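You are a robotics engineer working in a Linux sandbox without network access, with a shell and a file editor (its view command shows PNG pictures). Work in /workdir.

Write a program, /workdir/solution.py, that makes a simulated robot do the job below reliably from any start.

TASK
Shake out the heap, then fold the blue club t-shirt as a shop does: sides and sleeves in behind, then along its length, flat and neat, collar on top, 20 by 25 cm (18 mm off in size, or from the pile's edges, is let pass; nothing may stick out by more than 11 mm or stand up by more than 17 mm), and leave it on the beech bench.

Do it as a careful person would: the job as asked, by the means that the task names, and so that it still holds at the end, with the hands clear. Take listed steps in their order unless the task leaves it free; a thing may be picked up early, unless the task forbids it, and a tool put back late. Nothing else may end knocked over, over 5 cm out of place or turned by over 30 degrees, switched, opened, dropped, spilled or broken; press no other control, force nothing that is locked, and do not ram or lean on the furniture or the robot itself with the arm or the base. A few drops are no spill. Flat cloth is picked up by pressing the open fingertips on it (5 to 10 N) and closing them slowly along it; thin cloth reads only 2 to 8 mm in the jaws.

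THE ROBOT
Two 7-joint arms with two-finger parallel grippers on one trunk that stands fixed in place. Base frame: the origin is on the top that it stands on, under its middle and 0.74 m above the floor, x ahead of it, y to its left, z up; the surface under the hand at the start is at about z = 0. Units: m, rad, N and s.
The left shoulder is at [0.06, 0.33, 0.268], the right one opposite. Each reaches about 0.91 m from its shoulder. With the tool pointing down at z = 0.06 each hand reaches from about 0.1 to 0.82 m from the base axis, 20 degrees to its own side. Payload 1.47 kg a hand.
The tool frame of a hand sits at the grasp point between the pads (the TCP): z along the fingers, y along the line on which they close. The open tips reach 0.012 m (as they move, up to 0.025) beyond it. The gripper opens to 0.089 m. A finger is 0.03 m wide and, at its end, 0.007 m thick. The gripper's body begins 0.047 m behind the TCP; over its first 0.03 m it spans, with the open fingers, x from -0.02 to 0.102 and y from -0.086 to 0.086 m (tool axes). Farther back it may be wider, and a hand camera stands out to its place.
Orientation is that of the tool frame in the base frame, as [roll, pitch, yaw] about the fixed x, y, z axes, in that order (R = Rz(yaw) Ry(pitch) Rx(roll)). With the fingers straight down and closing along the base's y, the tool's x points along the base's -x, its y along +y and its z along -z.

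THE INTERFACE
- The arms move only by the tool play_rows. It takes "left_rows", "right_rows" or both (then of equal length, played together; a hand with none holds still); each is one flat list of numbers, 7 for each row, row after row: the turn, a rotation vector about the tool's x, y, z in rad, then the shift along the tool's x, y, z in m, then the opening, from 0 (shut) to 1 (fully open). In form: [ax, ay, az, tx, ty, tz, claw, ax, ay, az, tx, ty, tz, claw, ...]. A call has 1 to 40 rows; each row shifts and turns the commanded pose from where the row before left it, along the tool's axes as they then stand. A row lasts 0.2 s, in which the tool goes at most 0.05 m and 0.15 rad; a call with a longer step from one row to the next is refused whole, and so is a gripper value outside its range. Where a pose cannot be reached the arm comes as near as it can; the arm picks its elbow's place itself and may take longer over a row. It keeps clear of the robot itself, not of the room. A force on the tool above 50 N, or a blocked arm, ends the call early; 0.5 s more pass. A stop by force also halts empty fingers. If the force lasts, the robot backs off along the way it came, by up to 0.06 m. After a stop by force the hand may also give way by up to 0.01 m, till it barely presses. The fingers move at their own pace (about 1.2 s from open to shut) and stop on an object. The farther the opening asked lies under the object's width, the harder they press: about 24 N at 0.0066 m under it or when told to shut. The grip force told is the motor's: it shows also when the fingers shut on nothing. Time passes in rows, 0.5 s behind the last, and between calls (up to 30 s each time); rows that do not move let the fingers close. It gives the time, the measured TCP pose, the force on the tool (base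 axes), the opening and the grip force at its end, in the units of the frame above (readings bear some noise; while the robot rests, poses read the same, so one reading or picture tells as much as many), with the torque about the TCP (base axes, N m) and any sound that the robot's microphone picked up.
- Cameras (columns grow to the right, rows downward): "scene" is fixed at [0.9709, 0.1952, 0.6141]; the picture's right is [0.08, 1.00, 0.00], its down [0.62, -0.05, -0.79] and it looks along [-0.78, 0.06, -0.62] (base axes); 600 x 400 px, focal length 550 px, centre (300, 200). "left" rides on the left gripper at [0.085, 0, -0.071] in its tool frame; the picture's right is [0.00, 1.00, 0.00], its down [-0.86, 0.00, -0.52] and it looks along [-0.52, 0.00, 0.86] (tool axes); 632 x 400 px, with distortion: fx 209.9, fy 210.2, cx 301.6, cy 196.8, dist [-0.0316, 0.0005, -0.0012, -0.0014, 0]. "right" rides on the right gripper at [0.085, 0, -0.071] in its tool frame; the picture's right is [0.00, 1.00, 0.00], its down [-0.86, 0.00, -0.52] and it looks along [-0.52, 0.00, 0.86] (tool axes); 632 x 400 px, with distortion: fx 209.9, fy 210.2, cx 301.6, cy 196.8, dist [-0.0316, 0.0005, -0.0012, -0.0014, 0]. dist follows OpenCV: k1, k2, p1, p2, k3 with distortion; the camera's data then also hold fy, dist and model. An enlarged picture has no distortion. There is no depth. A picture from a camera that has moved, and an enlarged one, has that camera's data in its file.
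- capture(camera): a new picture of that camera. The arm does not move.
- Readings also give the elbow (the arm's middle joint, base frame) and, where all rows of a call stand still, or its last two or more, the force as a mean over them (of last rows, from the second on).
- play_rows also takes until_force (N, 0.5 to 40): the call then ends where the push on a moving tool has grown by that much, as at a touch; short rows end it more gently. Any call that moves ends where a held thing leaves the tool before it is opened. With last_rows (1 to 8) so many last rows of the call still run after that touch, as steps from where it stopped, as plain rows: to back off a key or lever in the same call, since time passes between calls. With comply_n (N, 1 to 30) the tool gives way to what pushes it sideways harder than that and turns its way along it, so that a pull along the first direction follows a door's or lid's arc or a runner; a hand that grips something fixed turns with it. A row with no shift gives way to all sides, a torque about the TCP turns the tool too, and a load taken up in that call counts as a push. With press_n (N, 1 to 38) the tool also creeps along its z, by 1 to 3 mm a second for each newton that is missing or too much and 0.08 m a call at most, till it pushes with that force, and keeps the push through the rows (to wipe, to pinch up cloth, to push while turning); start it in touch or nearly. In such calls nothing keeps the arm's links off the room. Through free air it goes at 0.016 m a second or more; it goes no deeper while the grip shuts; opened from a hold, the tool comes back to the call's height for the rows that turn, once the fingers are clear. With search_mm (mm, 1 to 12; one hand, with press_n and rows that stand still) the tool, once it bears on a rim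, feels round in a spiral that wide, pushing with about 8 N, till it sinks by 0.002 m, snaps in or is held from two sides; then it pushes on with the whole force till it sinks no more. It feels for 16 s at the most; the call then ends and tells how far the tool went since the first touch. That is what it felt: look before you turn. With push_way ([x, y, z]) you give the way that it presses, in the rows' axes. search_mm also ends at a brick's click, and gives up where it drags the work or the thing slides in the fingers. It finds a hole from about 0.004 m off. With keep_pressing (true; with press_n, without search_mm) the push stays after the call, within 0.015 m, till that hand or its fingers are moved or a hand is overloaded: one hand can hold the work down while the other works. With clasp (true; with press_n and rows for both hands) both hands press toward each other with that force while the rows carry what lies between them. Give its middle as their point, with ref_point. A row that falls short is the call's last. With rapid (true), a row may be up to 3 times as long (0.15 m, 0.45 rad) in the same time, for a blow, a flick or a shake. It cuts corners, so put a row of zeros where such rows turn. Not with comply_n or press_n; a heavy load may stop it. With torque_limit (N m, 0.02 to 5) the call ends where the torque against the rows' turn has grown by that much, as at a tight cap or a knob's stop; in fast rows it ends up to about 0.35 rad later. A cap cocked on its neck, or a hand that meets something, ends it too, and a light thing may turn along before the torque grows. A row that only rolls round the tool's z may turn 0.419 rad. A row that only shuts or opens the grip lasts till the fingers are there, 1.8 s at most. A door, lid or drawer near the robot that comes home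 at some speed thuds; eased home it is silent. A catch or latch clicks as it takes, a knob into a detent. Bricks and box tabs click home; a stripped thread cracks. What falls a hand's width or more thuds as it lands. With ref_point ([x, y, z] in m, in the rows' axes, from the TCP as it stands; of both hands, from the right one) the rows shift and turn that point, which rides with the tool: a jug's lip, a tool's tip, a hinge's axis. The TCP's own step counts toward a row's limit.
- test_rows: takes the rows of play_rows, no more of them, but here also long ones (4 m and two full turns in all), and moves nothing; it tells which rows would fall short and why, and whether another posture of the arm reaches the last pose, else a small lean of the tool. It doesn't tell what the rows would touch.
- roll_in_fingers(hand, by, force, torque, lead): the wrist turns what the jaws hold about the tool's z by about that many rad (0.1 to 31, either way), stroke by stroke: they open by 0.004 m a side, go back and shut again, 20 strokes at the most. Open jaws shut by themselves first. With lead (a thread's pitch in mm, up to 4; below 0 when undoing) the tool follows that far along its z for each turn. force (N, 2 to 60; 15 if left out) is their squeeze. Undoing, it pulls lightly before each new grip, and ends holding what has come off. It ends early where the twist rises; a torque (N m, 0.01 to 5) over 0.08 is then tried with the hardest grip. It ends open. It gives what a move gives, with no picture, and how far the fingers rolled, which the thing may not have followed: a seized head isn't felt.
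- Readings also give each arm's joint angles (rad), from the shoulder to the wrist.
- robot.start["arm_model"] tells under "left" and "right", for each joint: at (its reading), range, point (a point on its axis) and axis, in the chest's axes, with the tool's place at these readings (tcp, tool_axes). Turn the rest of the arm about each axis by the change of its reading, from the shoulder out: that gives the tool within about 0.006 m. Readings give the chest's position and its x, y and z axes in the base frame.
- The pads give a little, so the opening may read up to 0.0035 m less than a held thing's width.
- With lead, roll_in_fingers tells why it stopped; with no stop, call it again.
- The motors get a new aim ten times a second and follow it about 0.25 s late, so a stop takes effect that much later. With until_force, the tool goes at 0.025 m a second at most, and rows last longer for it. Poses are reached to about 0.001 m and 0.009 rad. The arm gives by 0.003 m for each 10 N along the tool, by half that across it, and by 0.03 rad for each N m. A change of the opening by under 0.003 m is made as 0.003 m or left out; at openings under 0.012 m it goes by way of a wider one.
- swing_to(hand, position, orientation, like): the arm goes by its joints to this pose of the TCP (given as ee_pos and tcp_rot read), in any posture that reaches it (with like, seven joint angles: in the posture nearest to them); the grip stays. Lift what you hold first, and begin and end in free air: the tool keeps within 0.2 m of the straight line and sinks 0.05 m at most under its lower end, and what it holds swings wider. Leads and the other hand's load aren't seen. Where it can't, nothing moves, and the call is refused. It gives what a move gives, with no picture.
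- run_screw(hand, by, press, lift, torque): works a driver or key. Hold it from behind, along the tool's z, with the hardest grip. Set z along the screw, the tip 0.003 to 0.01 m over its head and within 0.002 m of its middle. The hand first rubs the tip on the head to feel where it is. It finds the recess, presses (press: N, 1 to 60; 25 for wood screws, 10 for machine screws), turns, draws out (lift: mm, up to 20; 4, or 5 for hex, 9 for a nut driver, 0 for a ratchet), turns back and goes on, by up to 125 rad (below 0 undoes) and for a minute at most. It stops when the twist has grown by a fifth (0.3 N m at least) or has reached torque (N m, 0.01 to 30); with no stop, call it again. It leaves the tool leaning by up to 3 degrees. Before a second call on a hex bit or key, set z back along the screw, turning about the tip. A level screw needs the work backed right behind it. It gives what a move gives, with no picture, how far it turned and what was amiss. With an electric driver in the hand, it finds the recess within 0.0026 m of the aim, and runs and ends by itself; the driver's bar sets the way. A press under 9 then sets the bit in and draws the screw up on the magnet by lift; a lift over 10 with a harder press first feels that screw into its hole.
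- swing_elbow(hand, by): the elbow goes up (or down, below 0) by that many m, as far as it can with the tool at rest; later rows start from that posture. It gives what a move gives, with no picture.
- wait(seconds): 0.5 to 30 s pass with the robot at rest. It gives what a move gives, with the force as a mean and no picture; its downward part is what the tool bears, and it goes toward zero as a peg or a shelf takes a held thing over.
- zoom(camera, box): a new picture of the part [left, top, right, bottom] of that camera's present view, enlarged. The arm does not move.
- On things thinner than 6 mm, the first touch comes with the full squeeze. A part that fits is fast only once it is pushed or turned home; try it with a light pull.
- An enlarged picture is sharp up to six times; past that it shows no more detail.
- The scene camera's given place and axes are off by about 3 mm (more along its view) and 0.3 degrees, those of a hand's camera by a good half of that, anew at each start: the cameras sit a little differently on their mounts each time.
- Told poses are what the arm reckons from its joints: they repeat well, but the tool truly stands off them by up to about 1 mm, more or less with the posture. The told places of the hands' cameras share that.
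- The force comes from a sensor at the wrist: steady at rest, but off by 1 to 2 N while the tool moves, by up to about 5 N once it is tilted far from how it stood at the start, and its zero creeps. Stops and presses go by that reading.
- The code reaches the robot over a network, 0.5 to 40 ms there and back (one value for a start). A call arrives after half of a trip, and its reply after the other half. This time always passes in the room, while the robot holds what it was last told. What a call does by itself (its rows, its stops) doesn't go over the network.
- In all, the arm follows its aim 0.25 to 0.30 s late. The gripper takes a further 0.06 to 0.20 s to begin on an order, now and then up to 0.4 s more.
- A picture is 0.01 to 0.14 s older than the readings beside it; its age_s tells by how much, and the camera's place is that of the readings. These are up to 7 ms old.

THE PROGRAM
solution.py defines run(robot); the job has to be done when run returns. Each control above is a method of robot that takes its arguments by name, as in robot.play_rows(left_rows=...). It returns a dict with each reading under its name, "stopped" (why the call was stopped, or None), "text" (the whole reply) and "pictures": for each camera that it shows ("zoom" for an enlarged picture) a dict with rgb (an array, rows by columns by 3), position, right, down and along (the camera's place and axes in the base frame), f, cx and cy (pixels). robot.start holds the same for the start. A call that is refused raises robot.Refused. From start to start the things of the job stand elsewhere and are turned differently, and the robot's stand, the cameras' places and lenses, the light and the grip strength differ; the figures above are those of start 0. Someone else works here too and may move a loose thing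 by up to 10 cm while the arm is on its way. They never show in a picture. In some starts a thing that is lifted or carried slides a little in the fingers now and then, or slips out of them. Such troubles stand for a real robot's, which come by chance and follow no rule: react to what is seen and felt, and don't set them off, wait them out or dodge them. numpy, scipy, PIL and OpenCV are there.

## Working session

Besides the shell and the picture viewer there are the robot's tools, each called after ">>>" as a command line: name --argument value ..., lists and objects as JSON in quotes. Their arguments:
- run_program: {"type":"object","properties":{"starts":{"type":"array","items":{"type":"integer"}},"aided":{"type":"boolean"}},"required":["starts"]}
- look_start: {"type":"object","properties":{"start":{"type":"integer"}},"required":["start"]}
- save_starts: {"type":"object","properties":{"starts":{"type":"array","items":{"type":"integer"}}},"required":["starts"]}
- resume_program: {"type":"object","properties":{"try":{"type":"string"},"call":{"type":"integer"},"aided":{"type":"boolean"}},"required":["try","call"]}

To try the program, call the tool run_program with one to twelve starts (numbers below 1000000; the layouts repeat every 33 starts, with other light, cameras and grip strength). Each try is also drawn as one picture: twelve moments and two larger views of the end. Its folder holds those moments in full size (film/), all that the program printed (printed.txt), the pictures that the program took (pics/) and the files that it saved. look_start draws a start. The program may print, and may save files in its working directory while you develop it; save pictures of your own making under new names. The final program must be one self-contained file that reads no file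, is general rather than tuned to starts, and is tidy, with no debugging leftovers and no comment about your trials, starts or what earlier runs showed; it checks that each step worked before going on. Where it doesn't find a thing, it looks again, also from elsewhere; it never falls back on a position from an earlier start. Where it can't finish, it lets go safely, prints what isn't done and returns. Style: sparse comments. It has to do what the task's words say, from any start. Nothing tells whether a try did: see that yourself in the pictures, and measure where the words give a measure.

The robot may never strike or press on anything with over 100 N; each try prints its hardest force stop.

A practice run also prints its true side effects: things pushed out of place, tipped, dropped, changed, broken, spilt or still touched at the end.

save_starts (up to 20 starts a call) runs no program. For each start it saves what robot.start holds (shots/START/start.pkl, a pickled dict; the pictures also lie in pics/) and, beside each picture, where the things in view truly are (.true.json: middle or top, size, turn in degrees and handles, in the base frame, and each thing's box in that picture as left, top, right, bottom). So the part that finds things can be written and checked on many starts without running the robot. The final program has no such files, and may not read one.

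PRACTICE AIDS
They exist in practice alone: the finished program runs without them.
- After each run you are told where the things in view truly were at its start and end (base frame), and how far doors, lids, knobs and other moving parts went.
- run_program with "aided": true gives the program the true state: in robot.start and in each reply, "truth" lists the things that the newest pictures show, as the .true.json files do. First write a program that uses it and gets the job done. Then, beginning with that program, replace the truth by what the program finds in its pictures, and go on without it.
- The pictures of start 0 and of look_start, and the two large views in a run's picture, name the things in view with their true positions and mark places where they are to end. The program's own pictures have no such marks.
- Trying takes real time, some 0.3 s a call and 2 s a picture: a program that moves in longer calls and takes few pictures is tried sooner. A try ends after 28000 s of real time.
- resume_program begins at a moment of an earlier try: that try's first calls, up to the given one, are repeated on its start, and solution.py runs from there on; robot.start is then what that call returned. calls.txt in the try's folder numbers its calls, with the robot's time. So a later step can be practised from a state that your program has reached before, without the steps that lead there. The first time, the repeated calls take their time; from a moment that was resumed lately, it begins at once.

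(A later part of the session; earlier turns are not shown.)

```bash
cd /workdir && ls && wc -l src/* && cat build.sh && cat src/a_base.py
```

```text
__pycache__
bexp.sh
build.sh
c1.py
dev.py
exp0.py
exp1.py
exp_cur.py
k1.py
lay.py
lib.py
mkexp.sh
mock.py
mont.py
old
pics
probe.sh
runs
shots
solution.py
src
start0
t_big.py
t_brk.py
t_clear.py
t_exp.py
t_fit.py
t_fit2.py
t_flip.py
t_looks.py
t_map.py
t_map2.py
t_mock.py
t_mock5.py
t_opt.py
t_plan.py
t_rec.py
t_ref.py
t_seq.py
t_site.py
t_sites.py
t_st.py
t_terms.py
t_tub.py
t_why.py
   225 src/a_base.py
   358 src/b_see.py
   102 src/b_tee.py
   283 src/c_hold.py
   237 src/c_plan.py
   323 src/d_ops.py
    32 src/e1.py
    84 src/e2.py
    50 src/e3.py
    30 src/e4.py
   131 src/e5.py
   207 src/e_main.py
    37 src/kin.py
    90 src/lib0.py
    31 src/vis0.py
  2220 total
#!/bin/sh
cd /workdir && cat src/a_base.py src/b_see.py src/b_tee.py src/c_plan.py src/c_hold.py src/d_ops.py src/e_main.py > solution.py
import pickle, time  # dev
import itertools
from collections import namedtuple
from functools import lru_cache

import cv2
import numpy as np
from scipy import ndimage
from scipy.spatial.transform import Rotation

HANDS = ("left", "right")
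SIDE = {"left": 1, "right": -1}
SHOULDER = {h: np.array([0.06, 0.33 * s]) for h, s in SIDE.items()}
SHOULDER_Z = 0.268
TIP = 0.025          # shut fingertips beyond the TCP
ARM = 0.625          # longest comfortable span from shoulder to wrist
WRIST_TURN = 2.85    # most yaw of a hand from its arm's heading
CLEAR_Z = 0.16       # fingertip height for travel
UP = np.array([0.0, 0.0, 1.0])
LOG, T0 = open("log.txt", "a"), time.time()  # dev
def note(*a): print(f"[{time.time() - T0:.0f}]", *[np.round(x, 3).tolist() if isinstance(x, (np.ndarray, float)) else x for x in a], file=LOG, flush=True)  # dev


class Trouble(Exception):
    """A step went wrong in a way that a fresh look may mend."""


class Stuck(Exception):
    """The job cannot go on."""


def norm(v):
    return np.linalg.norm(v, axis=-1)


def col(v):
    return np.asarray(v, float)[..., None]


def unit(v):
    return v / col(norm(v) + 1e-12)


def heading(v):
    return np.arctan2(v[..., 1], v[..., 0])


def way(angle):
    return np.stack([np.cos(angle), np.sin(angle)], -1)


def perp(v):
    return np.stack([-v[..., 1], v[..., 0]], -1)


def dot(a, b):
    return (a * b).sum(-1)


def wrap(angle):
    return (angle + np.pi) % (2 * np.pi) - np.pi


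def over(value, limit):
    return np.maximum(value - limit, 0)


def pose(xy, z, yaw, lean=(0, 0), claw=0.0):
    """Fingertips at xy, z; the camera on the side that yaw points to; the fingers swung toward lean."""
    parts = np.asarray(xy, float), col(z), col(yaw), np.asarray(lean, float), col(claw)
    shape = np.broadcast_shapes(*(p.shape[:-1] for p in parts))
    return np.concatenate([np.broadcast_to(p, shape + p.shape[-1:]) for p in parts], -1)


def lifted(p, z=None, claw=None):
    return np.array([*p[:2], p[2] if z is None else z, *p[3:6], p[6] if claw is None else claw])


def tool(p):
    turn = Rotation.from_rotvec([p[5], -p[4], 0]) * Rotation.from_rotvec(UP * p[3])
    axes = turn.as_matrix() * [1, -1, -1]
    return p[:3] - TIP * axes[:, 2], axes


@lru_cache(None)
def easy_tilts(z):
    """For each centimetre of reach, the least outward tilt at which an arm is neither stretched nor cramped."""
    tilts = np.array(sorted(np.arange(-0.8, 1.21, 0.02), key=abs))
    reach = col(np.arange(100) / 100) - 0.272 * np.sin(tilts) - 0.076 * np.cos(tilts)
    height = z + 0.272 * np.cos(tilts) - 0.076 * np.sin(tilts) - SHOULDER_Z
    return tilts[np.argmin(over(np.hypot(reach, height), ARM - 0.015) + over(0.26, reach), 1)]


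def airborne(hand, xy, z, yaw=0.0):
    out = xy - SHOULDER[hand]
    tilt = np.interp(100 * norm(out), np.arange(100), easy_tilts(round(float(z), 2)))
    return pose(xy, z, yaw, unit(out) * col(tilt))


def other(hand):
    return HANDS[hand == "left"]


class Arms:
    def __init__(self, robot):
        self.robot = robot
        self.state = robot.start
        self.claw = {h: min(self.gap(h) / 0.089, 1.0) for h in HANDS}

    def gap(self, hand):
        return self.state[hand + "_finger_gap"]

    def force(self, hand):
        return np.array(self.state[hand + "_force"])

    def joints(self, hand):
        return np.array(self.state[hand + "_joint angles"])

    def frame(self, hand):
        return (np.array(self.state[hand + "_ee_pos"]),
                Rotation.from_euler("xyz", self.state[hand + "_tcp_rot"]).as_matrix())

    def pose(self, hand):
        tcp, axes = self.frame(hand)
        tip, along = tcp + TIP * axes[:, 2], axes[:, 2]
        lean = unit(along[:2]) * np.arccos(np.clip(-along[2], -1, 1))
        yaw = heading(Rotation.from_rotvec([-lean[1], lean[0], 0]).apply(axes[:, 0]))
        rough = heading(tip[:2] - SHOULDER[hand]) + SIDE[hand] * self.joints(hand)[6]
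        return pose(tip[:2], tip[2], rough + wrap(yaw - rough), lean, self.claw[hand])

    def rows(self, hand, path):
        tcp, axes = self.frame(hand)
        rows = []
        for p in path:
            to, turned = tool(p)
            rows += [*Rotation.from_matrix(axes.T @ turned).as_rotvec(), *(axes.T @ (to - tcp)), p[6]]
            tcp, axes = to, turned
        return [float(v) for v in rows]

    def play(self, paths, **options):
        """Plays one pose a row; tells why the call stopped early, if it did."""
        count = len(next(iter(paths.values())))
        for first in range(0, count, 40):
            part = {h: path[first:first + 40] for h, path in paths.items()}
            self.state = self.robot.play_rows(**{h + "_rows": self.rows(h, p) for h, p in part.items()}, **options)
            self.claw.update({h: p[-1][6] for h, p in part.items()})
            note("   play", self.state["clock"], count, options, *[x for h in paths for x in (h[0], self.pose(h)[:3], self.gap(h), self.force(h), self.joints(h).round(1), round(self.state[h + '_elbow'][0], 2))], self.state["stopped"] or "")  # dev
            if "out of reach" in self.state["text"]:
                note("   !!", [l for l in self.state["text"].split("\n") if "out of reach" in l])  # dev
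                if any(norm(self.pose(h)[:3] - p[-1][:3]) > 0.012 or abs(self.pose(h)[3] - p[-1][3]) > 0.2
                       for h, p in part.items()):
                    raise Trouble("a hand fell short")
            if self.state["stopped"]:
                if "until_force" not in options or "limit" in self.state["stopped"] or "blocked" in self.state["stopped"]:
                    raise Trouble(self.state["stopped"])
                return self.state["stopped"]

    def paths(self, ways, step, turn):
        """Cuts equally many waypoints for each hand into rows."""
        points = {h: [self.pose(h), *w] for h, w in ways.items()}
        paths = {h: [] for h in ways}
        for i in range(len(next(iter(ways.values())))):
            legs = {h: p[i + 1] - p[i] for h, p in points.items()}
            count = max(max(norm(d[:3]) / step, (abs(d[3]) + norm(d[4:6])) / turn) for d in legs.values())
            count = max(1, int(np.ceil(count)))
            for h, leg in legs.items():
                paths[h] += [lifted(points[h][i] + leg * k / count, claw=points[h][i + 1][6])
                             for k in range(1, count + 1)]
        return paths

    def move(self, ways, step=0.045, **options):
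        if step > 0.045:
            return self.play(self.paths(ways, step, 0.3), rapid=True, **options)
        return self.play(self.paths(ways, step, 0.13), **options)

    def can(self, ways):
        paths = self.paths(ways, 0.15, 0.7)
        try:
            reply = self.robot.test_rows(**{h + "_rows": self.rows(h, p) for h, p in paths.items()})
        except self.robot.Refused as refusal:
            note("   test refused", str(refusal))  # dev
            return False
        if "fall short" in reply["text"]: note("   test:", reply["text"])  # dev
        return "would fall short" not in reply["text"]

    def swing(self, hand, p):
        """Goes by the joints, ending with the elbow over the arm's own line; False if the robot refuses."""
        now, joints = self.pose(hand), self.joints(hand)
        if norm(now[:3] - p[:3]) < 0.004 and norm(now[3:6] - p[3:6]) < 0.03 and abs(joints[2]) < 0.5:
            return True
        tcp, axes = tool(p)
        out = heading(p[:2] - SHOULDER[hand])
        like = np.array([-SIDE[hand] * out, -0.3, 0, 1.9, 0, 1.3, SIDE[hand] * (p[3] - out)])
        try:
            self.state = self.robot.swing_to(hand=hand, position=tcp.tolist(), like=like.tolist(),
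                                             orientation=Rotation.from_matrix(axes).as_euler("xyz").tolist())
        except self.robot.Refused as refusal:
            note("   swing refused", hand, p, str(refusal))  # dev
            return False
        note("   swing", self.state["clock"], hand[0], self.pose(hand), self.joints(hand).round(1), self.state["stopped"] or "")  # dev
        if self.state["stopped"]:
            raise Trouble(self.state["stopped"])
        return True

    def travel(self, goals):
        """Takes the hands through free air to their goals, whichever can go first."""
        waiting = [h for h, p in goals.items() if not self.swing(h, p)]
        if waiting and (len(waiting) == len(goals) or not self.swing(waiting[0], goals[waiting[0]])):
            return False
        claws = {h: [lifted(self.pose(h), claw=p[6])] for h, p in goals.items() if abs(p[6] - self.claw[h]) > 0.05}
        if claws:
            self.play(claws)
        return True

    def open_hands(self):
        self.state = self.robot.play_rows(**{h + "_rows": [0, 0, 0, 0, 0, 0, 0.5] for h in HANDS})
        self.claw = dict.fromkeys(HANDS, 0.5)

    def picture(self, camera):
        reply = self.robot.capture(camera=camera)
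        if "truth" in reply: self.truth = reply["truth"]  # dev
        return reply["pictures"][camera]

    def zoom(self, camera, box):
        return self.robot.zoom(camera=camera, box=[int(v) for v in box])["pictures"]["zoom"]
```

```bash
cd /workdir && cat src/c_plan.py
```

```text
LINK_RADII = np.array([0.085, 0.085, 0.085, 0.05, 0.05, 0.06, 0.06, 0.055, 0.06])
MAST = np.array([-0.21, 0])   # how the robot's mast leans, for each metre of height
ELBOW_BACK = -0.08   # an elbow farther back may meet a wall


def arm_points(hand, p):
    """Points along an arm whose hand is at p, the elbow third, and the span from its shoulder to its wrist."""
    shoulder, tip, tilt = np.r_[SHOULDER[hand], SHOULDER_Z], p[..., :3], col(norm(p[..., 4:6]))
    back = np.concatenate([-unit(p[..., 4:6]) * np.sin(tilt), np.cos(tilt)], -1)
    top = tip + 0.272 * back
    out = unit((top - shoulder) * [1, 1, 0])
    wrist = top - 0.076 * unit(out - col(dot(out, back)) * back)
    span = norm(wrist - shoulder)
    rise = np.arcsin(unit(wrist - shoulder)[..., 2]) + np.arccos(np.clip((span ** 2 - 0.0344) / (0.596 * span), -1, 1))
    elbow = shoulder + 0.298 * (col(np.cos(rise)) * out + col(np.sin(rise)) * UP)
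    points = ([shoulder + (elbow - shoulder) * t for t in (0.4, 0.7)] + [elbow + (wrist - elbow) * t for t in (0, 0.35, 0.7, 1)]
              + [tip + back * t for t in (0.29, 0.19, 0.1)])
    return np.stack(points, -2), span


def strain(bench, poses):
    """How far the hands at these poses lack reach or room, in metres."""
    total, arms = 0, []
    for hand, p in poses.items():
        points, span = arm_points(hand, p)
        xy, flat = p[..., :2], points[..., :2]
        reach = 1.5 * over(span, ARM) + 6 * over(span, ARM + 0.02) + 0.4 * over(0.275, span) + over(0.2, span)
        body = over(0.12, norm(flat - points[..., 2:] * MAST).min(-1)) + over(0.21, norm(flat - SHOULDER[other(hand)]).min(-1))
        body = body + 2 * over(0.17, norm(xy - SHOULDER[hand]))
        walls = over(0.12, bench.wall(xy)) + 3 * over(ELBOW_BACK + 0.02, flat[..., 2, 0])
        low = 2 * over(0.08, bench.air(xy - 0.09 * p[..., 4:6])) + 2 * over(0.035, bench.room(xy))
        total = total + reach + body + walls + (p[..., 2] < 0.06) * low
        arms.append(points.astype(np.float32))
    if len(arms) == 2:
        gap = (norm(arms[0][..., None, :] - arms[1][..., None, :, :]) - LINK_RADII - col(LINK_RADII)).min((-1, -2))
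        total = total + 0.5 * over(0.015, gap) + 1.5 * over(-0.005, gap)
    return total


def upright(bench, spots, dislike=0.012):
    """Poses at (xy, z, ridge) for each hand, leaning only along the ridge so that both fingers are level; their strain."""
    tilts = np.array([0, 0.2, -0.2, 0.4, -0.4])
    poses, cost = {}, 0
    for axis, (hand, (xy, z, ridge)) in enumerate(spots.items()):
        tilt = tilts.reshape([-1 if k == axis else 1 for k in range(1 + np.ndim(xy))])
        poses[hand] = pose(xy, z, heading(ridge), col(tilt) * ridge)
        cost = cost + dislike * np.abs(tilt)
    cost = cost + strain(bench, poses)
    rest = cost.shape[2:]
    best = (*np.unravel_index(cost.reshape(-1, *rest).argmin(0), cost.shape[:2]), *np.indices(rest))
    return {h: np.broadcast_to(p, (*cost.shape, 7))[best] for h, p in poses.items()}, cost[best]


def bite(p):
    """The shift that brings the lower corners of leaning fingers to where their middles were."""
    return np.r_[0.011 * unit(p[4:6]), np.zeros(5)]


def pinch_strain(bench, left, right, ridge):
    return upright(bench, {"left": (left, 0, ridge), "right": (right, 0, ridge)})[1]


HAND_OUTLINE = np.array([(0.12, 0.025), (0.12, -0.025), (0.06, 0), (0.035, 0.075), (0.035, -0.075), (0, 0.075),
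                         (0, -0.075), (-0.03, 0.07), (-0.03, -0.07), (-0.04, 0.03), (-0.04, -0.03)])
HAND_SPINE = np.array([(0, -0.05), (0, -0.025), (0, 0), (0, 0.025), (0, 0.05), (0.03, 0), (0.06, 0), (0.09, 0)])
POSTS = [(SHOULDER["left"], 0.08), (SHOULDER["right"], 0.08), (np.zeros(2), 0.05)]
NUDGES = np.array([r * way(k * np.pi / 4) for r in (0, 0.05, 0.1) for k in range(8 if r else 1)])


def on_hand(p, points):
    p, (ahead, aside) = p[..., None, :], points.T
    return p[..., :2] - 0.09 * p[..., 4:6] + col(ahead) * way(p[..., 3]) + col(aside) * perp(way(p[..., 3]))


def knock(bench, p):
    """How much too near the gripper or its camera comes to a wall, a post of the robot or something on the bench."""
    outline, z, lean = on_hand(p, HAND_OUTLINE), p[..., 2:3], p[..., None, 4:6]
    low = z + 0.072 + dot(outline - p[..., None, :2], lean) < TUB_Z + 0.007
    posts = sum(over(radius, norm(outline - xy)) for xy, radius in POSTS)
    return (over(0.025, bench.wall(outline)) + (z < 0.3) * posts + low * over(0.008, bench.air(outline))).max(-1)


def awkwardness(bench, hand, points):
    """What it costs to go through these poses with the camera on the side that they give."""
    out = heading(points[..., :2] - SHOULDER[hand])
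    twist = np.abs(wrap(points[0, ..., 3] - out[0]) - wrap(out - out[0]))
    return 4 * knock(bench, points).max(0) + 0.5 * over(twist[0], WRIST_TURN - 0.1) + 0.06 * over(twist.max(0), WRIST_TURN)


def hands_apart(p, q):
    return norm(on_hand(p, HAND_SPINE)[:, None] - on_hand(q, HAND_SPINE)).min() - 0.07


def elbow_clear(hand, points):
    between = np.linspace(points[:-1], points[1:], 8)
    return arm_points(hand, between)[0][..., 2, 0].min() > ELBOW_BACK


def hovers(bench, poses):
    """Poses in free air about over those given, from which the arms can swing freely."""
    choices, cost = {}, 0
    for axis, (hand, p) in enumerate(poses.items()):
        xy = p[:2] + NUDGES
        above = airborne(hand, xy, max(p[2], CLEAR_Z), p[3]) + np.r_[np.zeros(6), p[6]]
        own = (0.05 * norm(NUDGES) + over(0.17, bench.wall(xy)) + over(0.25, norm(xy - SHOULDER[other(hand)]))
               + 2 * knock(bench, above))
        choices[hand], cost = np.expand_dims(above, 1 - axis), cost + np.expand_dims(own, 1 - axis)
    cost = cost + 2 * strain(bench, choices)
    if len(choices) == 2:
        cost = cost + 0.5 * over(0.32, norm(choices["left"][..., :2] - choices["right"][..., :2]))
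    best = np.unravel_index(cost.argmin(), cost.shape)
    return {h: np.broadcast_to(p, (*cost.shape, 7))[best] for h, p in choices.items()}


def turn_wrists(bench, ways):
    """The ways again, with each hand at a half turn that keeps its wrist in range and its camera clear; best first."""
    options = {}
    for hand, points in ways.items():
        options[hand] = []
        for half in range(-4, 5):
            turned = np.array(points) + [0, 0, 0, half * np.pi, 0, 0, 0]
            out = heading(turned[:, :2] - SHOULDER[hand])
            twist = np.abs(turned[:, 3] - out)
            turned[:, 3] = np.clip(turned[:, 3], out - WRIST_TURN, out + WRIST_TURN)
            worst = knock(bench, turned).max()
            if twist[0] <= WRIST_TURN and worst < 0.012 and elbow_clear(hand, turned):
                cost = 3 * worst + 0.04 * over(twist.max(), WRIST_TURN) + 0.004 * over(twist.max(), 1.6)
                options[hand].append((cost, list(turned)))
    found = []
    for choice in itertools.product(*options.values()):
        costs, points = zip(*choice)
        gap = min(map(hands_apart, *points)) if len(points) == 2 else 1
        if gap > 0.012:
            found.append((sum(costs) + 0.3 * over(0.09, gap), dict(zip(ways, points))))
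    return [ways for _, ways in sorted(found, key=lambda f: f[0])]


WORK_SPOT = np.array([0.45, 0.0])
Place = namedtuple("Place", "cost middle trail across")


def placed(place, across, behind):
    return place.middle + across * place.across + behind * place.trail


class Places:
    """Every place and turn at which cloth might be laid, to be costed all at once."""

    def __init__(self, bench, sides):
        self.bench = bench
        xy = Grid((0.1, -0.6), (0.75, 0.65), 0.015).points().reshape(-1, 2)
        xy = xy[bench.room(xy) > 0.02]
        trails = way(np.radians(np.arange(0, 360, 6)))
        i, j, k = np.indices((len(xy), len(trails), len(sides))).reshape(3, -1)
        self.middle, self.trail = xy[i], trails[j]
        self.across = perp(self.trail) * col(sides)[k]
        self.cost = 0.02 * norm(placed(self, 0, 0.14) - WORK_SPOT)

    def need_reach(self, hand, across, behind):
        xy = placed(self, across, behind)
        reach = norm(xy - SHOULDER[hand])
        self.cost += over(reach, 0.73) + over(0.27, reach) + over(0.035, self.bench.room(xy))

    def need_room(self, points):
        for across, behind, weight in points:
            room = self.bench.room(placed(self, across, behind))
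            self.cost += weight * (over(0.012, room) + 0.03 * over(0.05, room))

    def need_path(self, offsets, path):
        for behind, z in path:
            self.cost += strain(self.bench, {h: airborne(h, placed(self, a, behind), z) for h, a in offsets.items()})

    def keep(self, count):
        chosen = np.argsort(self.cost)[:count]
        self.middle, self.trail, self.across, self.cost = (
            v[chosen] for v in (self.middle, self.trail, self.across, self.cost))

    def ranked(self, count):
        """The cheapest places, each well apart from those before it."""
        cost, found = self.cost.copy(), []
        for _ in range(count):
            i = np.argmin(cost)
            found.append(Place(self.cost[i], self.middle[i], self.trail[i], self.across[i]))
            cost[(norm(self.middle - self.middle[i]) < 0.025) & (dot(self.trail, self.trail[i]) > 0.98)] = np.inf
        return [place for place in found if place.cost < found[0].cost + 0.08]


def trailing(drop, drag=0.08):
    """The hands' way, as (behind their last place, height), that lays hanging cloth out behind them."""
    return [(drop + drag + 0.02, drop + 0.03), (drop + 0.4 * drag - 0.12, drop - 0.12), (0.04, 0.035), (0, 0.014)]


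CONE = 0.55
CONE_PATH = trailing(CONE, 0.06)


def plan_cone(bench, hand, takers):
    """Where one hand should trail the hanging shirt out, so that one of the takers reaches its head, the other hand its tail."""
    places = Places(bench, [1])
    places.need_reach(hand, 0, 0)
    places.keep(50000)
    places.need_room([(a, b, 1) for a, b in ((0, 0.13), (0.06, 0.25), (-0.06, 0.25), (0.08, 0.42), (-0.08, 0.42), (0, CONE))])
    places.keep(15000)
    places.need_path({hand: 0}, CONE_PATH)
    places.keep(3000)
    ends = [placed(places, 0, 0), placed(places, 0, CONE - 0.03)]
    places.cost += np.min([pinch_strain(bench, *ends[::SIDE[h]], places.trail) for h in takers], 0)
    return places.ranked(3)


def plan_lay(bench, hold):
    """Places for laying down what two hands hold, cheapest first."""
    places = Places(bench, hold.sides)
    offsets = {h: SIDE[h] * hold.span / 2 for h in HANDS}
    for hand, across in offsets.items():
        places.need_reach(hand, across, 0)
    places.keep(25000)
    places.need_room(hold.cloth)
    places.keep(8000)
    places.need_path(offsets, hold.path)
    places.keep(2500)
    hold.look_ahead(places)
    return places.ranked(5)


def plan_tub(bench, goals):
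    """Ways for one hand to slide the tub by its wall to each goal, as (strain, hand, first pose, last poses)."""
    middle, turn = bench.tub
    for hand, k, aside, s in itertools.product(HANDS, range(4), (-0.05, 0, 0.05), (1, -1)):
        out = way(turn + k * np.pi / 2)
        wall = TUB[k % 2] / 2 * out + aside * perp(out)
        first, last = (pose(xy + wall, TUB_Z - 0.024, heading(s * perp(out))) for xy in (middle, goals))
        points = np.array([first + (last - first) * t for t in (0, 0.5, 1)])
        cost = strain(bench, {hand: points}).sum(0) + 10 * awkwardness(bench, hand, points)
        yield cost + 0.1 * abs(aside), hand, first, last
```

```bash
cd /workdir && cat src/c_hold.py
```

```text
OPEN = 0.5           # opening from which a pinch closes
NIP = 0.03           # cloth that a small pinch on an edge gathers
TUCKED = 0.034       # how far from the edge such a pinch ends
LOOSE = 0.18         # opening at which the fingers stroke an edge flat
CREST = 0.018        # height of the pinched ridge over the fingertips
HEM_EDGE, TOP_EDGE = np.array([0.112, 0]), np.array([0.112, 0.463])
INSET = np.array([0, 0.016])
Plan = namedtuple("Plan", "cost grips ways")


class Grip:
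    """A pinch at xy that raises a ridge along the given direction; the hand drifts by shift as it closes."""

    def __init__(self, xy, ridge, shift=(0, 0), own=None, claw=OPEN):
        self.xy, self.ridge, self.shift, self.own, self.claw = xy, ridge, np.array(shift, float), own, claw


def corner_grip(corner, own=None):
    return Grip(corner.xy - 0.019 * corner.out, corner.out, -0.007 * corner.out, own)


def pinch_poses(bench, grips):
    poses, cost = upright(bench, {h: (g.xy, 0.008, g.ridge) for h, g in grips.items()})
    return {h: lifted(p + bite(p), claw=grips[h].claw) for h, p in poses.items()}, cost


class Flip:
    """Two pinches on an edge, carried over a fold while the rest stays on the bench, and then stroked flat."""

    def __init__(self, edges, toward, arcs, stroke, sink=0.0):
        self.toward = toward
        outward = perp(toward) * col(np.sign(dot(edges[0] - edges[1], perp(toward))))
        self.grips = [Grip(edge + (TUCKED - NIP / 2) * toward, s * outward, NIP / 2 * toward, claw=NIP / 0.089)
                      for edge, s in zip(edges, (1, -1))]
        self.paths = [[(0, 0.008)] + [(NIP / 2 + x, z) for x, z in (*arc, (arc[-1][0] + stroke, arc[-1][1] - sink))]
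                      for arc in arcs]

    def dealt(self, bench, steps):
        """For both ways of dealing out the hands: the strain at these steps, the grips, and each hand's poses."""
        for order in (HANDS, HANDS[::-1]):
            found = [upright(bench, {h: (g.xy + col(path[i][0]) * self.toward, path[i][1], g.ridge)
                                     for h, g, path in zip(order, self.grips, self.paths)}, 0.02) for i in steps]
            ways = {h: np.array([poses[h] for poses, _ in found]) for h in HANDS}
            cost = sum(np.min([awkwardness(bench, h, w + [0, 0, 0, turn, 0, 0, 0]) for turn in self.turns], 0) for h, w in ways.items())
            yield Plan(cost + sum(f[1] for f in found), dict(zip(order, self.grips)), ways)

    def strain(self, bench):
        return np.min([plan.cost for plan in self.dealt(bench, self.telling)], 0)

    def plans(self, bench):
        steps = range(len(self.paths[0]))
        found = sorted(self.dealt(bench, steps), key=lambda plan: plan.cost)
        for plan, hand in itertools.product(found, HANDS):
            first, *rest = (p + bite(plan.ways[hand][0]) for p in plan.ways[hand])
            plan.ways[hand] = [lifted(first, claw=NIP / 0.089)] + [lifted(p, p[2] + 0.012 * norm(p[4:6])) for p in rest]
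        return [plan for plan in found if plan.cost < 0.08 * len(steps)]


class SecondSide(Flip):
    """The side that still lies open goes over the fold line, by its hem corner and its sleeve."""
    kind, telling, turns = "second", (0, -1), (0, np.pi)

    def __init__(self, edges, fold, toward):
        radii = [dot(fold - edge, toward) - TUCKED for edge in edges]
        arcs = [[(x * radius, z * radius + low * x / 2) for x, z in ((0.4, 0.45), (1, 0.85), (1.6, 0.5), (2, 0))]
                for radius, low in zip(radii, (0.014, 0.018))]
        super().__init__(edges, toward, arcs, 0.045)


class HalfFold(Flip):
    """The shoulders rise, drawing the hem along behind them, and go down on the hem."""
    kind, telling, turns = "half", (0, 2, -1), (0,)

    def __init__(self, edges, hem, collar, toward):
        self.root = (edges[0] + edges[1]) / 2 + TUCKED * toward
        self.hem = hem - 0.105 * toward
        end = dot(self.hem - self.root, toward) - dot(self.root - collar, toward) + 0.012
        arc = [(0, 0.1), (0, 0.23), (end - 0.2, 0.2), (end - 0.09, 0.125), (end - 0.03, 0.06), (end, 0.03)]
        super().__init__(edges, toward, [arc, arc], 0.055, 0.007)

    def following(self, p, hem):
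        """The pose moved and turned along with the hem, which has slid to where it is seen."""
        turn = wrap(heading(hem - self.root) - heading(self.hem - self.root))
        return pose(hem + (p[:2] - self.hem) @ np.array([way(turn), perp(way(turn))]), p[2], p[3] + turn, p[4:6])


class Cone:
    """One pinch to hang the shirt from."""
    kind = "cone"

    def __init__(self, hand, grip):
        self.hand, self.grips = hand, {hand: grip}
        self.sort = self.kind, hand

    def plans(self, bench):
        return plan_cone(bench, self.hand, HANDS)


class Hold:
    """Two pinches and how the cloth is to be laid down, in (toward the left hand, behind the hands)."""
    taut, shakes, wipe, sides = True, 2, 0.0, (1, -1)

    def __init__(self, left, right):
        self.grips = {"left": left, "right": right}
        self.line = left.xy - right.xy
        self.span = norm(self.line)

    def plans(self, bench):
        return plan_lay(bench, self)


class BlindHold(Hold):
    """By two corners of unknown kind."""
    kind = sort = "blind"

    def __init__(self, left, right):
        super().__init__(left, right)
        self.span = min(self.span + 0.02, 0.54)
        self.drop = np.interp(self.span, (0.32, 0.5), (0.43, 0.32))
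        self.path = trailing(self.drop, 0.07)
        self.cloth = [(x * np.interp(b, (0, 1), (self.span / 2 + 0.02, 0.15)), b * self.drop, 1 - 0.5 * b)
                      for x in (-1, -0.5, 0, 0.5, 1) for b in (0, 0.33, 0.67, 1)]

    def look_ahead(self, places):
        for s in (1, -1):
            ends = [placed(places, s * self.span / 2, 0), placed(places, -s * 0.1, 0.25)]
            places.cost += 0.6 * pinch_strain(places.bench, *ends[::s], unit(ends[0] - ends[1]))


class SideHold(Hold):
    """By the hem and the shoulder of one side, to lay the shirt front up with the other side trailing flat.

    With swap it is laid so that the hands can change ends for the next hold."""
    kind, front, drag = "side", True, 0.08

    def __init__(self, left, right, tee, swap=False):
        super().__init__(left, right)
        self.span, self.middle = norm(left.own - right.own), (left.own + right.own) / 2
        across = unit(left.own - right.own)
        self.axes = np.array([across, perp(across) * np.sign(across[1])])
        self.collar_hand = HANDS[bool(across[1] < 0) != swap]
        self.path = trailing(self.local(TEE)[:, 1].max(), self.drag)
        body = [(u, v, 0.7) for u in (-0.177, -0.09, 0, 0.12) for v in (0, 0.12, 0.24, 0.35, 0.47)]
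        sleeve = [(-u, v, 0.4) for u, v in (CUFF, SLEEVE, (0.22, 0.4))]
        self.cloth = [(*self.local((u, v)), weight) for u, v, weight in body + sleeve]
        same_face = np.sign(dot(perp(-tee.right), self.line))
        self.sides = [int(same_face if tee.front == self.front else -same_face)]
        self.site = self.collar_hand, -self.sides[0] if swap else self.sides[0]
        self.sort = self.site, swap

    def local(self, uv):
        return (np.array(uv) - self.middle) @ self.axes.T - [0, CREST]

    def laid(self, place):
        """The shirt as it will lie, with the trailing side as its right."""
        hem, up, right = (placed(place, *self.local(uv)) for uv in ((0, 0), (0, 1), (-1, 0)))
        return Tee(hem, up - hem, right - hem, self.front)

    def look_ahead(self, places):
        tee = self.laid(places)
        ends = [tee.at(TOP_EDGE - INSET), tee.at(HEM_EDGE + INSET)]
        places.cost += 3 * pinch_strain(places.bench, *ends[::SIDE[self.collar_hand]], tee.up)


class FirstSide(SideHold):
    """By the ends of a fold line, to lay the shirt front down with that side lying folded on its back."""
    kind, taut, shakes, wipe, front, drag = "first", False, 1, 0.03, False, 0.06

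    def __init__(self, left, right, tee):
        super().__init__(left, right, tee)
        self.path[-1] = (0, 0.01)

    def look_ahead(self, places):
        bench, tee = places.bench, self.laid(places)
        for failed in bench.shunned:
            places.cost += 0.05 * np.exp(-((norm(tee.hem - failed.hem) + 0.3 * norm(tee.up - failed.up)) / 0.06) ** 2)
        edges = [tee.at(HEM + [0, 0.02]), tee.at(SLEEVE)]
        places.cost += 1.5 * SecondSide(edges, tee.at((WIDTH / 2, 0)), -tee.right).strain(bench)
        places.keep(1800)
        tee = self.laid(places)
        half = HalfFold([tee.at((u, 0.473)) for u in (-0.08, 0.08)], tee.hem, tee.at((0, COLLAR[1])), -tee.up)
        places.cost += 1.5 * half.strain(bench)
        if bench.tub_home:
            pile = [half.hem + tee.turned((u, v)) for u in (-0.1, 0, 0.1) for v in (0, 0.12, 0.24)]
            places.cost += 2 * over(-0.01, beyond_tub(np.array(pile) - bench.tub_home[0], bench.tub_home[1])).max(0)


def fold_sites(bench):
    """What the whole fold would cost, for each hand at the collar and each way of laying the first side."""
    costs = {}
    for hand, s in itertools.product(HANDS, (1, -1)):
        tee = Tee(np.zeros(2), np.array([0, 1.0]), np.array([s, 0.0]), True)
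        ends = [Grip(tee.at(own), tee.up, own=own) for own in (TOP_EDGE - INSET, HEM_EDGE + INSET)]
        hold = FirstSide(*ends[::SIDE[hand]], tee)
        costs[hold.site] = plan_lay(bench, hold)[0].cost
    note("SITES", {k: round(float(v), 3) for k, v in costs.items()})  # dev
    return costs


def edge_anchor(shape, tee, own):
    """How surely the seen outline runs along the flat shirt's hem or shoulder at own, and a pinch there."""
    part = np.argsort(norm(TEE_RING - own))[:7]
    weight, seen = tee.match(shape, part, 0.016)
    up = np.array([0, 1 if own[1] > 0.2 else -1])
    out = tee.turned(up)
    point = tee.at(own) + out * np.median(dot(seen - tee.at(TEE_RING[part]), out))
    return np.mean(weight), Grip(point - INSET[1] * out, out, own=own - INSET * up)


def corner_anchor(shape, tee, own):
    """How well a seen corner matches that one of the flat shirt, and a pinch there."""
    out = unit(own - [0, 0.2])

    def match(corner):
        return np.exp(-(norm(corner.xy - tee.at(own)) / 0.085) ** 2 - (1 - dot(corner.out, tee.turned(out))) ** 2 / 0.3)

    corner = max(shape.corners, key=match)
    return match(corner), corner_grip(corner, own - 0.019 * out)


def side_anchors(shape, tee):
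    """The likeliest pinches at the hem and at the shoulder of the shirt's right side, as (sureness, grip)."""
    def best(anchors, shares):
        return sorted(((share * sure, grip) for (sure, grip), share in zip(anchors, shares)), key=lambda a: -a[0])[:3]

    hem = [edge_anchor(shape, tee, np.array([u, 0])) for u in (0.075, 0.1, 0.125, 0.15)] + [corner_anchor(shape, tee, HEM)]
    top = [edge_anchor(shape, tee, np.array([u, np.interp(u, (0.066, SEAM[0], SLEEVE[0]), (0.478, SEAM[1], SLEEVE[1]))]))
           for u in (0.075, 0.1, 0.135, 0.18)] + [corner_anchor(shape, tee, SLEEVE)]
    return best(hem, (0.8, 1, 0.97, 0.9, 0.85)), best(top, (0.85, 1, 0.95, 0.75, 0.45))


def flat_side(shape, tee):
    """The outline fitted to the hem, side and shoulder on its right, and how well the worst of them fits."""
    u, v = TEE_RING.T
    stretches = ((v < 0.002) & (u > -0.03), (np.abs(u - HEM[0]) < 0.002) & (v < 0.27), (v > 0.43) & (u > -0.03) & (u < 0.18))
    snug = tee.snug(shape, np.any(stretches, 0), (0.02, 0.015, 0.01, 0.008, 0.008))
    fits = [snug.match(shape, part, 0.008)[0].mean() for part in stretches]
    note("  flat side", np.array(fits))  # dev
    return snug, min(fits)


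def first_sides(shape, tee):
    """The holds at the fold line of the right side, if that side lies flat and square."""
    tee, fit = flat_side(shape, tee)
    sure, grips = zip(*(edge_anchor(shape, tee, own) for own in (HEM_EDGE, TOP_EDGE)))
    note("  fold line", fit, np.array(sure))  # dev
    return [FirstSide(*grips[::s], tee) for s in (1, -1) if fit > 0.45 and min(sure) > 0.75]


def second_side(shape, tee):
    """The fold of the open side, if the first side lies straight and the open one flat."""
    tee, fit = flat_side(shape, tee)
    own, out = tee.own(shape.outline), shape.out @ np.array([tee.right, tee.up]).T
    folded = own[(own[:, 0] < -0.05) & (own[:, 1] > 0.03) & (own[:, 1] < 0.43)]
    if fit < 0.4 or len(folded) < 100:
        return None
    slope, offset = np.polyfit(folded[:, 1], folded[:, 0], 1)
    wavy = np.abs(folded[:, 0] - offset - slope * folded[:, 1]).max()
    ends = offset + slope * np.array([0, TOP_EDGE[1]])
    spill = -TEE_GRID.at(TEE_DEPTH, own).min()
    sleeve = np.argmax(own[:, 0] - 0.5 * np.abs(own[:, 1] - SLEEVE[1]))
    note("FIRST", fit, wavy, ends, spill, own[sleeve])  # dev
    if wavy > 0.012 or np.abs(ends + WIDTH / 2).max() > 0.019 or np.ptp(ends) > 0.024 or own[sleeve, 0] < 0.2:
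        return None
    side = own[(out[:, 0] > 0.7) & (own[:, 0] > 0.13) & (np.abs(own[:, 1] - 0.03) < 0.02), 0]
    edges = [tee.at((np.median(side) if len(side) else HEM[0], 0.02)), shape.outline[sleeve] - 0.004 * tee.right]
    toward = -unit(tee.turned((1, -slope)))
    return SecondSide(edges, tee.at((offset, 0)) - (WIDTH - 0.003) * toward, toward)


def half_fold(shape, up):
    """The fold along the length, if the side folds have left a neat strip."""
    box = Box(shape, up)
    own = box.outline
    note("STRIP", box.size, box.proud, box.filled, [np.round([own[m, 0].min(), own[m, 0].max()], 3).tolist() for m in (np.abs(own[:, 1] - v) < 0.02 for v in (-0.2, -0.1, 0, 0.1, 0.19)) if m.any()])  # dev
    if abs(box.size[0] - WIDTH) > 0.014 or box.size[1] < 0.46 or max(box.proud[0], box.proud[2]) > 0.012:
        return None
    top = own[own[:, 1] > box.size[1] / 2 - 0.06]
    sides = own[np.abs(own[:, 1] - box.size[1] / 2 + 0.055) < 0.015, 0]
    edges = [box.at(u, top[np.argsort(np.abs(top[:, 0] - u))[:5], 1].max()) for u in (sides.min() + 0.022, sides.max() - 0.022)]
    return HalfFold(edges, box.at(0, -box.size[1] / 2), box.at(0, top[:, 1].max()), -box.up)
```

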